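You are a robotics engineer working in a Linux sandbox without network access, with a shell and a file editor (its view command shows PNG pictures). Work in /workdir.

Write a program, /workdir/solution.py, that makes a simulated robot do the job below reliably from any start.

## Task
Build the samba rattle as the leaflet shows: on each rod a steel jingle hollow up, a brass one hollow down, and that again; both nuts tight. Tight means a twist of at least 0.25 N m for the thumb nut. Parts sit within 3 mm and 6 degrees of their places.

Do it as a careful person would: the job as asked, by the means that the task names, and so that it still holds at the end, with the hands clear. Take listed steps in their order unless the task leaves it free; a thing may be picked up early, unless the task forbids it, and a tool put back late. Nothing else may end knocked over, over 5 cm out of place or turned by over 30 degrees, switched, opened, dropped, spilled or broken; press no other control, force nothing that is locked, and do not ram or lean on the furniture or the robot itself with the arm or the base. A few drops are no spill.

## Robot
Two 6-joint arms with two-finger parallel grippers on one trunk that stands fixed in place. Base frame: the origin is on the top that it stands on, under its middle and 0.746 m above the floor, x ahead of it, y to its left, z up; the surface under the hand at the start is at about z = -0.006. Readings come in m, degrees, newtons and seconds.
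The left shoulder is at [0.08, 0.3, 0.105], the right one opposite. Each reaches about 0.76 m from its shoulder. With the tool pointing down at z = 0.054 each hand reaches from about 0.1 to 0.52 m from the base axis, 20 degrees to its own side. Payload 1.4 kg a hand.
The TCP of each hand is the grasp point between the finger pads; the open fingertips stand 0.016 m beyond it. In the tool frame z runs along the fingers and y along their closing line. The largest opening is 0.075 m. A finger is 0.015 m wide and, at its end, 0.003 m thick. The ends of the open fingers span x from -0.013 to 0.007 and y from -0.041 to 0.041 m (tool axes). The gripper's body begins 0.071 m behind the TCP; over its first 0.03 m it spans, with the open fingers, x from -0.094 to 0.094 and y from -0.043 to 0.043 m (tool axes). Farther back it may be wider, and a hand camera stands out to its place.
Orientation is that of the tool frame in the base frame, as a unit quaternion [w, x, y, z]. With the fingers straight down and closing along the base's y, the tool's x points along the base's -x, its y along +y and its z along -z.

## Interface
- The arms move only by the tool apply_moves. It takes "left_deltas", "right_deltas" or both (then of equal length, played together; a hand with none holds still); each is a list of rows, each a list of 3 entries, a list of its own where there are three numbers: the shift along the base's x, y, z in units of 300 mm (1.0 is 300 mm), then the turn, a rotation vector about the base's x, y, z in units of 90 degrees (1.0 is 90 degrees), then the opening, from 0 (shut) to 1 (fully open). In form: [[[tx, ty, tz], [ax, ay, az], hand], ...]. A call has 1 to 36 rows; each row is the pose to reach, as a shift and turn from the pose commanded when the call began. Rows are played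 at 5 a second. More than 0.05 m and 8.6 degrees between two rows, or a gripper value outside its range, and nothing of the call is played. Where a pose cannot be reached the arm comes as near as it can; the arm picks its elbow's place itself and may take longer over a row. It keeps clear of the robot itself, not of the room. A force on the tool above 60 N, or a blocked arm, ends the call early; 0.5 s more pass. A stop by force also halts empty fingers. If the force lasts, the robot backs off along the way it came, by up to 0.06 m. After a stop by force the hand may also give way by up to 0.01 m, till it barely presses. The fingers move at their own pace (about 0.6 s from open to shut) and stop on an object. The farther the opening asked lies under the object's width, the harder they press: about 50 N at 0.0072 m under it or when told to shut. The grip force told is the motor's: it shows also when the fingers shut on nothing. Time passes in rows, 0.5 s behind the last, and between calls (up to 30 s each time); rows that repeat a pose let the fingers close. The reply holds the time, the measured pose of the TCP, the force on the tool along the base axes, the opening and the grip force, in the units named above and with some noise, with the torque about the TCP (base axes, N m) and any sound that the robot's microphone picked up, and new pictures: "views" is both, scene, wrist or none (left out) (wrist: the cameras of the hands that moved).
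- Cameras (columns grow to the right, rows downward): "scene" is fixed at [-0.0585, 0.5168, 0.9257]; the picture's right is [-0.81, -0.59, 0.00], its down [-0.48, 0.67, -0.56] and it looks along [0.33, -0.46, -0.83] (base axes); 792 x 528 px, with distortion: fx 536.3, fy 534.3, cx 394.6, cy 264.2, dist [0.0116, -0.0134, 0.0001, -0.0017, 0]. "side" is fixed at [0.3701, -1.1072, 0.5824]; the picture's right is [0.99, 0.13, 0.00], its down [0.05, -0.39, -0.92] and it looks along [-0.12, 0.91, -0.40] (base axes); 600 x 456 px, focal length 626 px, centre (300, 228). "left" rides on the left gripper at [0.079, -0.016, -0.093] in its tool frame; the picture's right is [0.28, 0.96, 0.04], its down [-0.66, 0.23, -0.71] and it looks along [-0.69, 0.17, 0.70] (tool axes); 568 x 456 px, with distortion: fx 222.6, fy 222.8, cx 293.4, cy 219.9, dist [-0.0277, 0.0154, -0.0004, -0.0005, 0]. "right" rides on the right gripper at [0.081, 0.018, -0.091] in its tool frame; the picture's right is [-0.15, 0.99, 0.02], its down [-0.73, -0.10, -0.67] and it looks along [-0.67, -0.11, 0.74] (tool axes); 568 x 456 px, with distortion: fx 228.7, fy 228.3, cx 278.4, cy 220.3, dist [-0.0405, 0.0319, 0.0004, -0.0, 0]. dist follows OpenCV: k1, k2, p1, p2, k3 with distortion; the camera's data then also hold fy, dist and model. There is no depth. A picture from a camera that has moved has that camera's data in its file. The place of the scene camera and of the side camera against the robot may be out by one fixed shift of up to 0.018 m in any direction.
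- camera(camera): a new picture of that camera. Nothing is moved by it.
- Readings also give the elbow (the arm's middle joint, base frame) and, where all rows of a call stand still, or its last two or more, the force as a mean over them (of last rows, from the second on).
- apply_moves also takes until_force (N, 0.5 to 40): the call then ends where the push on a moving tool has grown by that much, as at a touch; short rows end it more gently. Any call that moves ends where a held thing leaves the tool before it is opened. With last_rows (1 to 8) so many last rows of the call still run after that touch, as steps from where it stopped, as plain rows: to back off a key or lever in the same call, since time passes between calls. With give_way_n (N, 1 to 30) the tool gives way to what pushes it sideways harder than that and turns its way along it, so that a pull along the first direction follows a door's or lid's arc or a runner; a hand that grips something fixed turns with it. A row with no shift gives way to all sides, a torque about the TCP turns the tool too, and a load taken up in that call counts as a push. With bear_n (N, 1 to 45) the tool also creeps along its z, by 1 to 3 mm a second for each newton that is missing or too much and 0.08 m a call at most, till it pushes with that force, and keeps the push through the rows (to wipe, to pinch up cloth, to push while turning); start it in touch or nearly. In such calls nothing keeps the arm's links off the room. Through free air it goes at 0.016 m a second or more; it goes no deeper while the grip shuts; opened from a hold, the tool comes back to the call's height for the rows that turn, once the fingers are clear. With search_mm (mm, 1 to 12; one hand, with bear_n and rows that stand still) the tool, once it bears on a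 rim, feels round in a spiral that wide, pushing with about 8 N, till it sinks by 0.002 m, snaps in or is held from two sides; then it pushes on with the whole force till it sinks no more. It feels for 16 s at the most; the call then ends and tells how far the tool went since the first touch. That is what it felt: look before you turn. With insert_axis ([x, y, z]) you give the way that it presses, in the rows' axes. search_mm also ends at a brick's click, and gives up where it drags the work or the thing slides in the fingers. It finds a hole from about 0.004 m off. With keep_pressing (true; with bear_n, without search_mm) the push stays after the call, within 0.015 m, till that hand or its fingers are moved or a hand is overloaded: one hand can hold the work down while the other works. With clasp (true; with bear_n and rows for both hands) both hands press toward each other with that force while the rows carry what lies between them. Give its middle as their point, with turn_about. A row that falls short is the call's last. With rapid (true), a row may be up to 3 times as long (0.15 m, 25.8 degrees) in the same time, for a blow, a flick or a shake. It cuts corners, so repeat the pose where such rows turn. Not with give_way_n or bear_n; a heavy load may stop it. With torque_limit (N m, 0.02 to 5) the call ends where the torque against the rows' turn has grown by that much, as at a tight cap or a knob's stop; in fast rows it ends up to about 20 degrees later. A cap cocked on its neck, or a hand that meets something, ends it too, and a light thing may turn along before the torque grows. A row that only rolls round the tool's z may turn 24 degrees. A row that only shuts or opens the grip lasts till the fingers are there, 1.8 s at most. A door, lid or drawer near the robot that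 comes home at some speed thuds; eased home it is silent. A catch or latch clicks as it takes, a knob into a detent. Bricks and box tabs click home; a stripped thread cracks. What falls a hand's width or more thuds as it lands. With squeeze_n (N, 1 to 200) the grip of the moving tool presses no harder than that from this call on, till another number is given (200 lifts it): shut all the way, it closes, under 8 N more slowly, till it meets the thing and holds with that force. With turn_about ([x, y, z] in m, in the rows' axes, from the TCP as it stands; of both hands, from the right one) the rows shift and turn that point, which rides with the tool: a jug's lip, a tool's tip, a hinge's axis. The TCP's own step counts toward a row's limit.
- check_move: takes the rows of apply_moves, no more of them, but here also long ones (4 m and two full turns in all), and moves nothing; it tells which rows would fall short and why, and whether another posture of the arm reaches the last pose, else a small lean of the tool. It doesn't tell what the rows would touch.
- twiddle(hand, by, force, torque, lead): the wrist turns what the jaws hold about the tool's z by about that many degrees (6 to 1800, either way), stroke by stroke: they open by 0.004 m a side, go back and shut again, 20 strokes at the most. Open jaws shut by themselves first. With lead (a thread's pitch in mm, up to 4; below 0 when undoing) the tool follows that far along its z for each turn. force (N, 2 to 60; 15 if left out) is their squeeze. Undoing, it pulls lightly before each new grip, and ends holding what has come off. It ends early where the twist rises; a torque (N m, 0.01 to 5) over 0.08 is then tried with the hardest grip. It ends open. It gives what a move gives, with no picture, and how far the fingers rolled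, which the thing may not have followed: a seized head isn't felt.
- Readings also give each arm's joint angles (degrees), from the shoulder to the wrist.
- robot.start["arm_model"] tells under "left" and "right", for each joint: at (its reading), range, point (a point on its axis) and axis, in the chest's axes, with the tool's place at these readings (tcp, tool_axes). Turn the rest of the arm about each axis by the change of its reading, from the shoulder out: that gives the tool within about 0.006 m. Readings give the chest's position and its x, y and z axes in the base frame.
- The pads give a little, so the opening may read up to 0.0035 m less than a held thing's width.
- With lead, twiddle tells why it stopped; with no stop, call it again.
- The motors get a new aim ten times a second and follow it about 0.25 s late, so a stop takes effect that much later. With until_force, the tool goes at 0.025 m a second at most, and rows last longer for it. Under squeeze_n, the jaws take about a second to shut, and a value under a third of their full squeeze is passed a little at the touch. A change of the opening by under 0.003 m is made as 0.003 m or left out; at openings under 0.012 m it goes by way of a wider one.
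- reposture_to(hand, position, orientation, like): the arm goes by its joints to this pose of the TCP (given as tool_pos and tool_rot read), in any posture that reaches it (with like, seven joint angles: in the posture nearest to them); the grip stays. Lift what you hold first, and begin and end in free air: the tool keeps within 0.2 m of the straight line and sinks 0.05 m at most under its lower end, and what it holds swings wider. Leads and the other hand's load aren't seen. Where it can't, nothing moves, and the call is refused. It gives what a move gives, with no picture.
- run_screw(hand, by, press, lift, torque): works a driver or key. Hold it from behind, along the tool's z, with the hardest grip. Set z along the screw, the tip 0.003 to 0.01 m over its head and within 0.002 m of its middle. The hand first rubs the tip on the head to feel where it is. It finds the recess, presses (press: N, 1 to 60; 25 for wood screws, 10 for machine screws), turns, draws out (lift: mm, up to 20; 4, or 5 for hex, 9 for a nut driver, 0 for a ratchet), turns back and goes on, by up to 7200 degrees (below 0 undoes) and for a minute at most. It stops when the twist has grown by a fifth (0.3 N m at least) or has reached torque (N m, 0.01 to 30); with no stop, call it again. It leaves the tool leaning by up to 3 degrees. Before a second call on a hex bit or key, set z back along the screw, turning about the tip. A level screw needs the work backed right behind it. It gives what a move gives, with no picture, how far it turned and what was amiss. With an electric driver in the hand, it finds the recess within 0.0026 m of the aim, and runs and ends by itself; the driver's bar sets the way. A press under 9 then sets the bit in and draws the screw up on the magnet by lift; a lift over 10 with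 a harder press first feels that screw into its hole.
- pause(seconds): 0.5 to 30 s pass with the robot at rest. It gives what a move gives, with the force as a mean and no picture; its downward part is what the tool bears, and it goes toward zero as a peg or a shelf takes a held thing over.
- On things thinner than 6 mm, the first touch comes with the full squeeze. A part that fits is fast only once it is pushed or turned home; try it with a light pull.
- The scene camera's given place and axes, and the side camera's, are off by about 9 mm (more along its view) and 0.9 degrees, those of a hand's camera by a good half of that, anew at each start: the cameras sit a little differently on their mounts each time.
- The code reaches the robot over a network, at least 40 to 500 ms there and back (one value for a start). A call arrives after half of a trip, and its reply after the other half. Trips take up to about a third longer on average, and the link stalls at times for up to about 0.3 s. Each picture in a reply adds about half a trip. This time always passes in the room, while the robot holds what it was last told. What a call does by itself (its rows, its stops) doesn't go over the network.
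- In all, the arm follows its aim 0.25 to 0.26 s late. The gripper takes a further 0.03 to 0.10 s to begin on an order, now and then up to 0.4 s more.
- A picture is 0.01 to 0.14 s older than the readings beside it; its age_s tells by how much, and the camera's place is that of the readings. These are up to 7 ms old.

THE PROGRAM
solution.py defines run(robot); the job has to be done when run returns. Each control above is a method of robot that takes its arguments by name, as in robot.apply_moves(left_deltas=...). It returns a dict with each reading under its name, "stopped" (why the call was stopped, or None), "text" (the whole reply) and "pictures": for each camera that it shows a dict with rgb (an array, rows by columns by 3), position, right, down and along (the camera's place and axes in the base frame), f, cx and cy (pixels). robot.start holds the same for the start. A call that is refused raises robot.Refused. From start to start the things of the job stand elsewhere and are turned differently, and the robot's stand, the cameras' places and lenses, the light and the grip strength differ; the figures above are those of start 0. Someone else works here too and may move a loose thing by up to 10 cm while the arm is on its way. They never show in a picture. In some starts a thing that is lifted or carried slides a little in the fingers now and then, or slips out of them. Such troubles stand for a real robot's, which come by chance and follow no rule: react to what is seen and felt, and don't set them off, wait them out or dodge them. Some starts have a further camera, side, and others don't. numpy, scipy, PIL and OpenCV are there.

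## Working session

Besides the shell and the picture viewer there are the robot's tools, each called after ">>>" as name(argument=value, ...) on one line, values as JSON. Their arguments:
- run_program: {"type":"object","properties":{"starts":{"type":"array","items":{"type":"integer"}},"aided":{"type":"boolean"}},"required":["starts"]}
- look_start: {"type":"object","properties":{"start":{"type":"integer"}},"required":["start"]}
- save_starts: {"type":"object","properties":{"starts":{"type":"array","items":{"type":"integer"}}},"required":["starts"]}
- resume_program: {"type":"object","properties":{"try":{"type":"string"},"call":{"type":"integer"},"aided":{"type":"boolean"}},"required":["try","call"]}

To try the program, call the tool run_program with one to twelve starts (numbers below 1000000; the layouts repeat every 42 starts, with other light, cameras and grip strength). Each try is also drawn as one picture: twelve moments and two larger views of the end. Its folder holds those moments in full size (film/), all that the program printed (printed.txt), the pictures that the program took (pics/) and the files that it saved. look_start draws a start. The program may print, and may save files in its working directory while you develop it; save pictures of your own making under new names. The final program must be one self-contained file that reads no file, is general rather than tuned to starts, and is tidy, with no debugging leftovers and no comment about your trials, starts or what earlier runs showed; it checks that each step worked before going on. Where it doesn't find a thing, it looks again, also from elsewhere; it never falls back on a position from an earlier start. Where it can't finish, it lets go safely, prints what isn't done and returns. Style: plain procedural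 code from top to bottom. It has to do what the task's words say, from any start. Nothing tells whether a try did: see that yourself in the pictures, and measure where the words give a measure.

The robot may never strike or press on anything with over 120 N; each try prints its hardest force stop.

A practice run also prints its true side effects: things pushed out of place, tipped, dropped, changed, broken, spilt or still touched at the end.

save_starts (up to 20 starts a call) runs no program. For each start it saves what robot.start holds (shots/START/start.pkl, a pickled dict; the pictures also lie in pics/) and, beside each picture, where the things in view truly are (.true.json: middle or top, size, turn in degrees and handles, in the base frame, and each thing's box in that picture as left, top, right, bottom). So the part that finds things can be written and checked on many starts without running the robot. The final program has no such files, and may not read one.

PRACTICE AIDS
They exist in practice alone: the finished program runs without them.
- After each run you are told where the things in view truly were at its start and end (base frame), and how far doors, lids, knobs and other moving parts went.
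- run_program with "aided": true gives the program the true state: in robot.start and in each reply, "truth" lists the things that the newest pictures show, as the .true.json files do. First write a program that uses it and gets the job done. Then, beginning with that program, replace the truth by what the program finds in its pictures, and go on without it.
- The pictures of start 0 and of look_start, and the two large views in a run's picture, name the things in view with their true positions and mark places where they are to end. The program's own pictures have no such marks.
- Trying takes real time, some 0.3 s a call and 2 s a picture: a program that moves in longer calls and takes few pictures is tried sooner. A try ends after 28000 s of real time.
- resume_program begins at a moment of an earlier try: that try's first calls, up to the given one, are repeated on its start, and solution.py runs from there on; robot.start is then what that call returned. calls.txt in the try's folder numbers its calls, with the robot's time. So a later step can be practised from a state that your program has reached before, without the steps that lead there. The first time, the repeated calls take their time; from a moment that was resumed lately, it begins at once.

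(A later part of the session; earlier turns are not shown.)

View /tmp/end034.png

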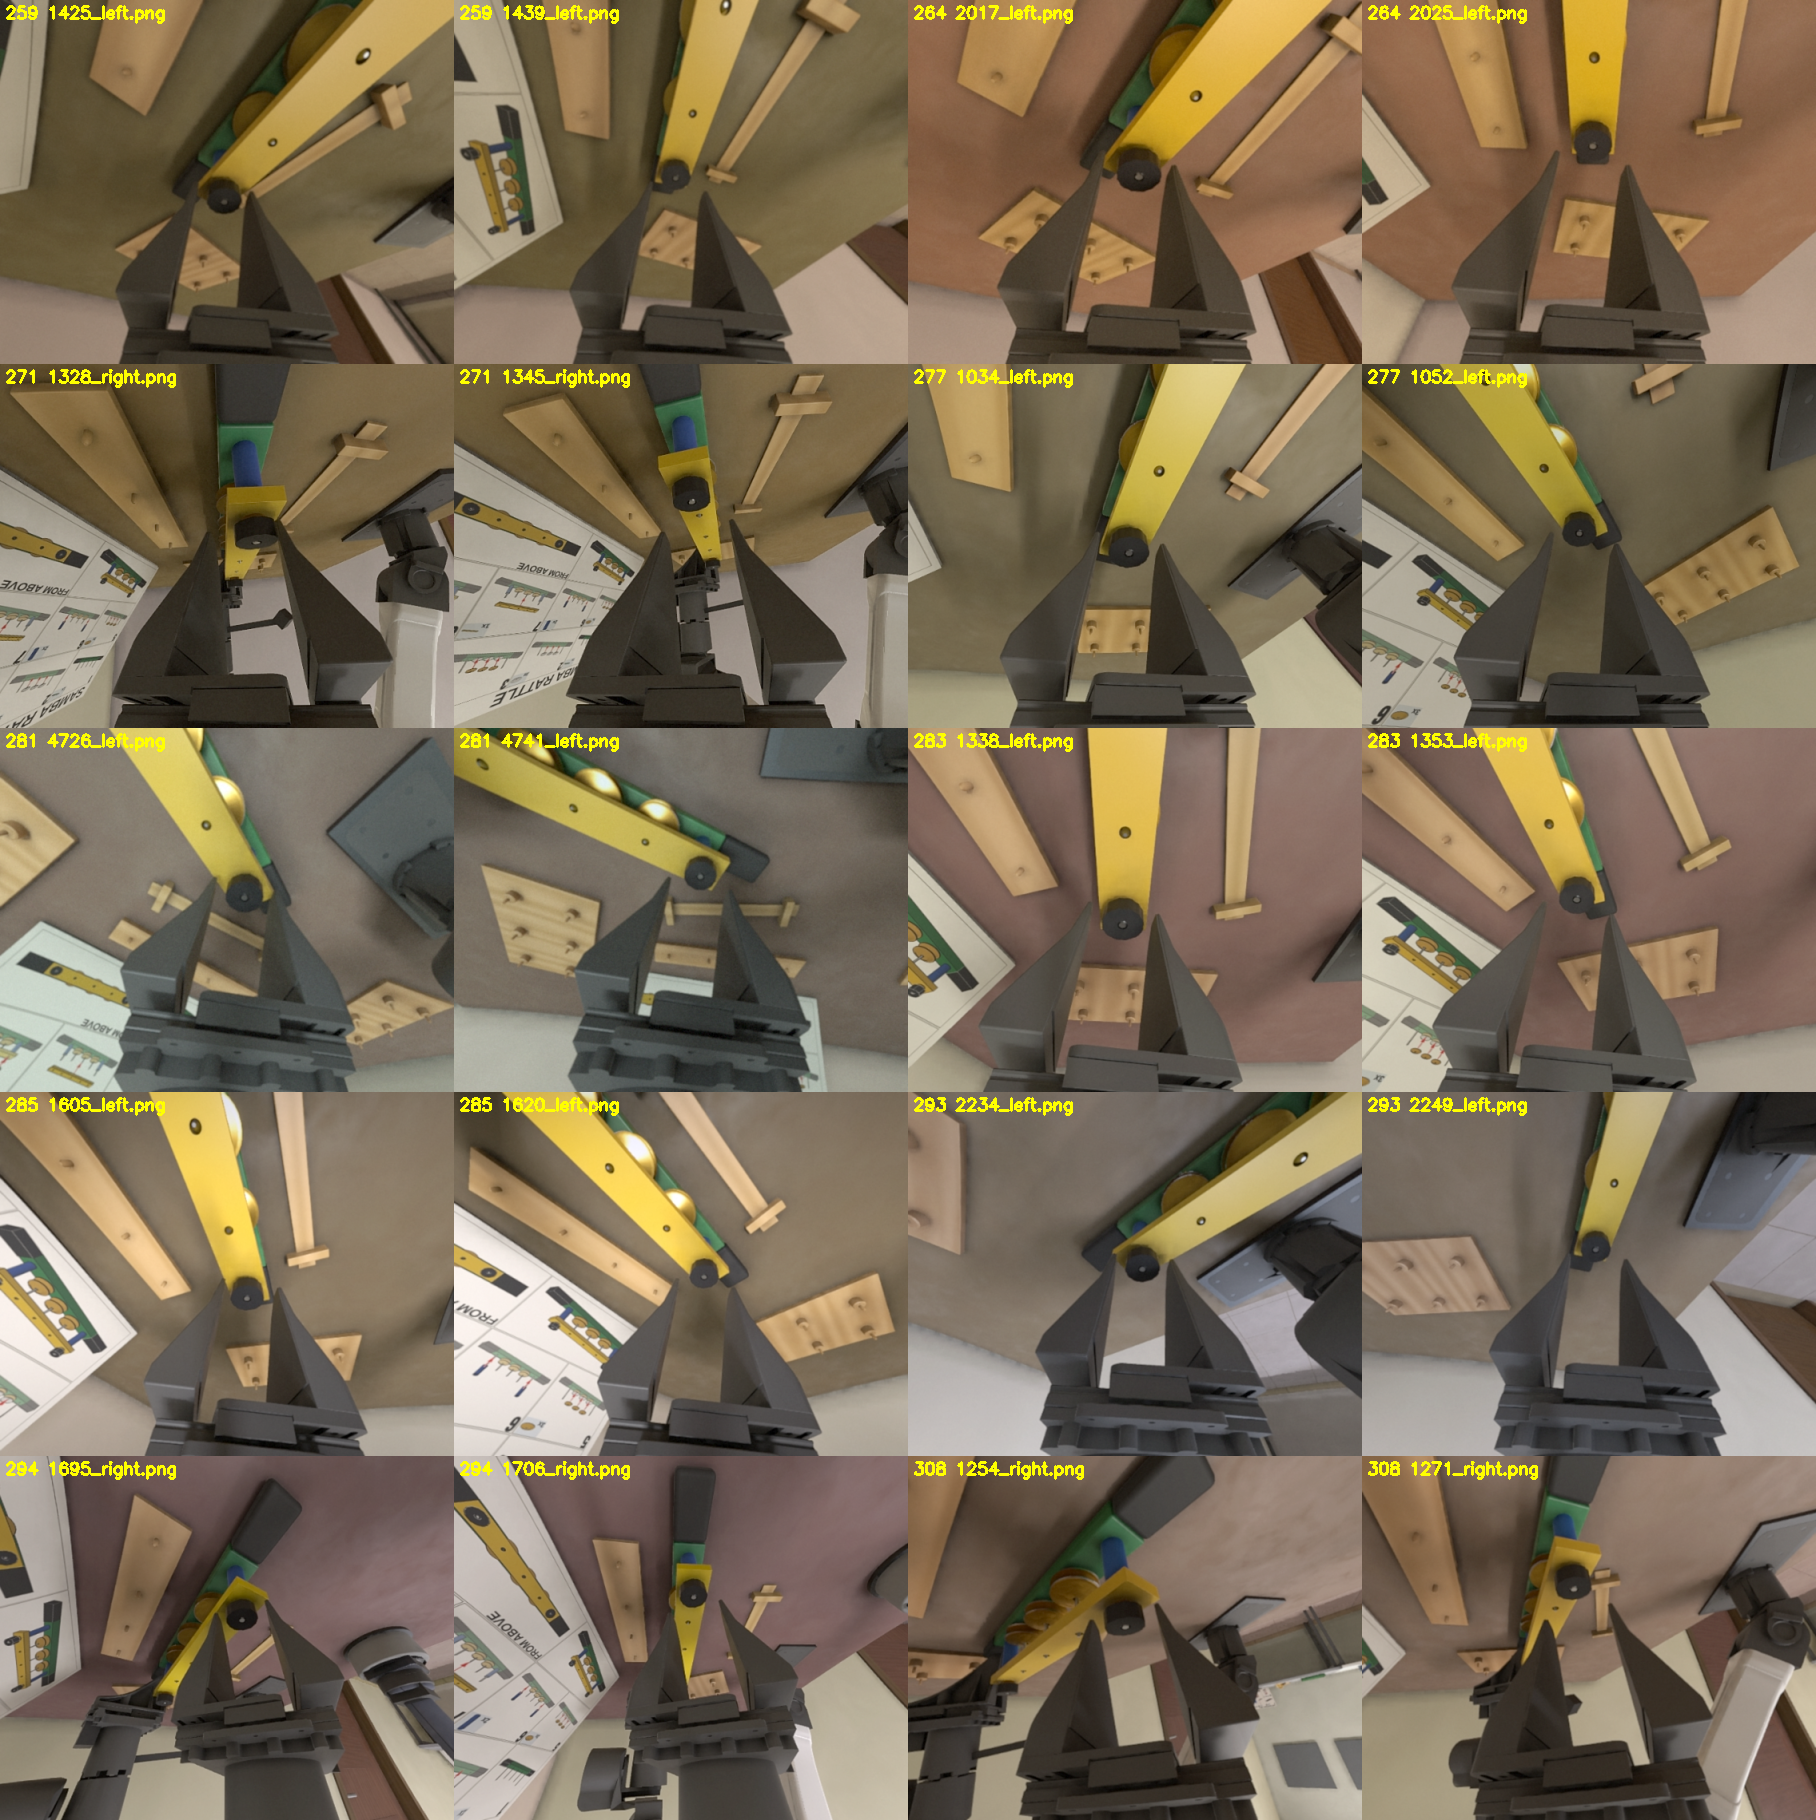

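```bash
cd /workdir && md5sum solution.py && for d in runs/034_*; do echo "$d calls=$(wc -l < $d/calls.txt) pics=$(ls $d/pics/*.png | wc -l) last=$(ls $d/film | tail -1)"; done; head -3 runs/034_start281/calls.txt | cut -c1-200; tail -3 runs/034_start281/calls.txt | cut -c1-200; echo; grep -i -c -E 'slip|left the|thud|drop' runs/034_*/calls.txt
```

```text
19158534043abf68bdb2d4d1b00fe3fd  solution.py
runs/034_start259 calls=1381 pics=204 last=11_1929s.png
runs/034_start264 calls=1968 pics=234 last=11_2071s.png
runs/034_start271 calls=1289 pics=205 last=11_1781s.png
runs/034_start277 calls=995 pics=196 last=11_1726s.png
runs/034_start281 calls=4679 pics=290 last=11_2382s.png
runs/034_start283 calls=1295 pics=192 last=11_1696s.png
runs/034_start285 calls=1559 pics=242 last=11_2244s.png
runs/034_start293 calls=2191 pics=220 last=11_2021s.png
runs/034_start294 calls=1646 pics=196 last=11_1883s.png
runs/034_start308 calls=1213 pics=204 last=11_1802s.png
1 2.4 s apply_moves
2 5.6 s apply_moves
3 5.7 s camera
4677 2377.2 s check_move
4678 2378.6 s apply_moves
4679 2381.5 s apply_moves

runs/034_start259/calls.txt:0
runs/034_start264/calls.txt:0
runs/034_start271/calls.txt:0
runs/034_start277/calls.txt:0
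runs/034_start281/calls.txt:0
runs/034_start283/calls.txt:0
runs/034_start285/calls.txt:0
runs/034_start293/calls.txt:0
runs/034_start294/calls.txt:0
runs/034_start308/calls.txt:0
```

View /workdir/runs/034_start281/film.png

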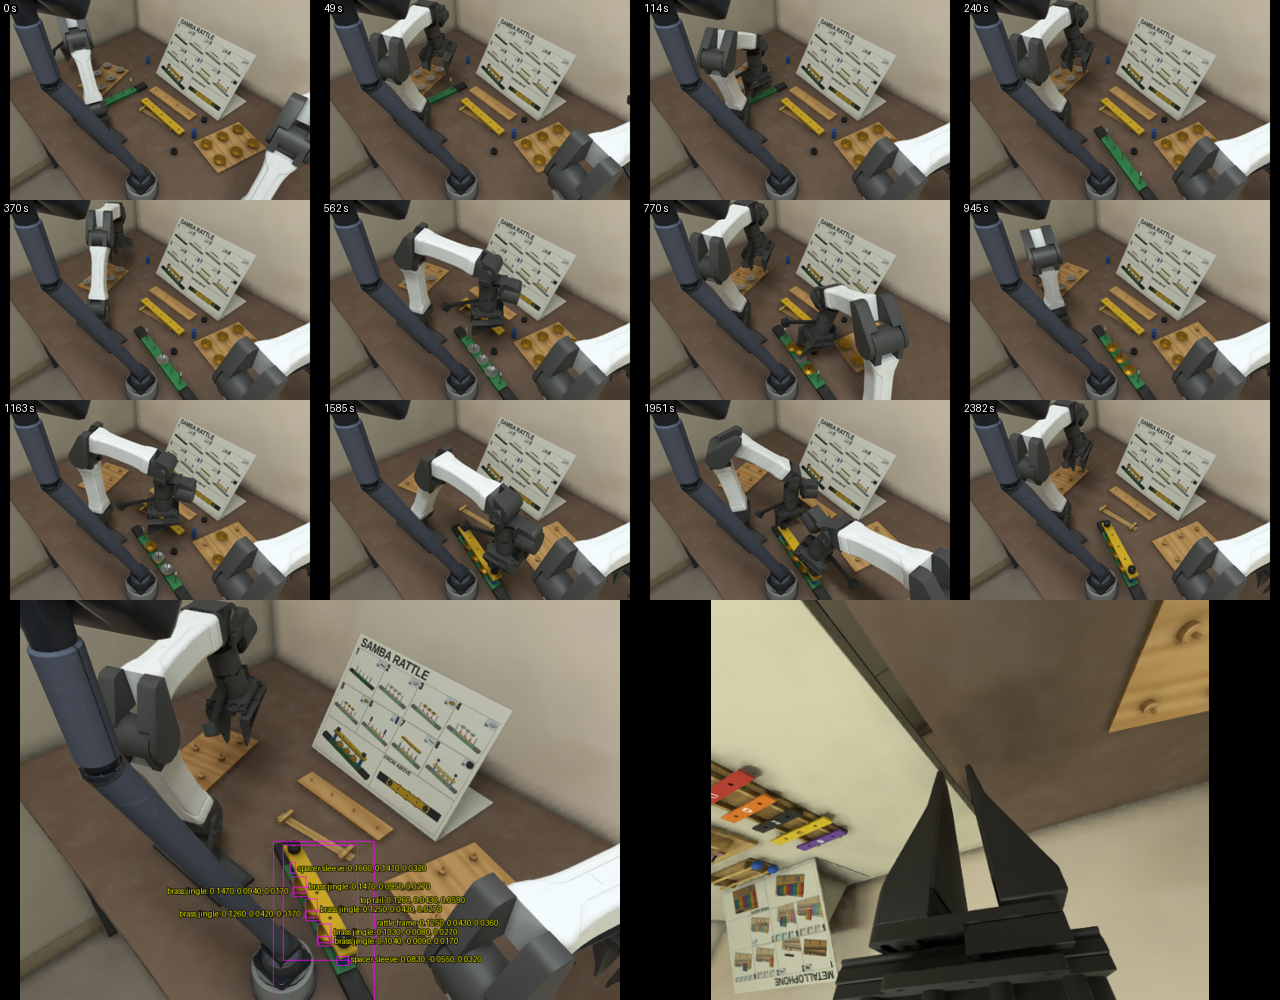

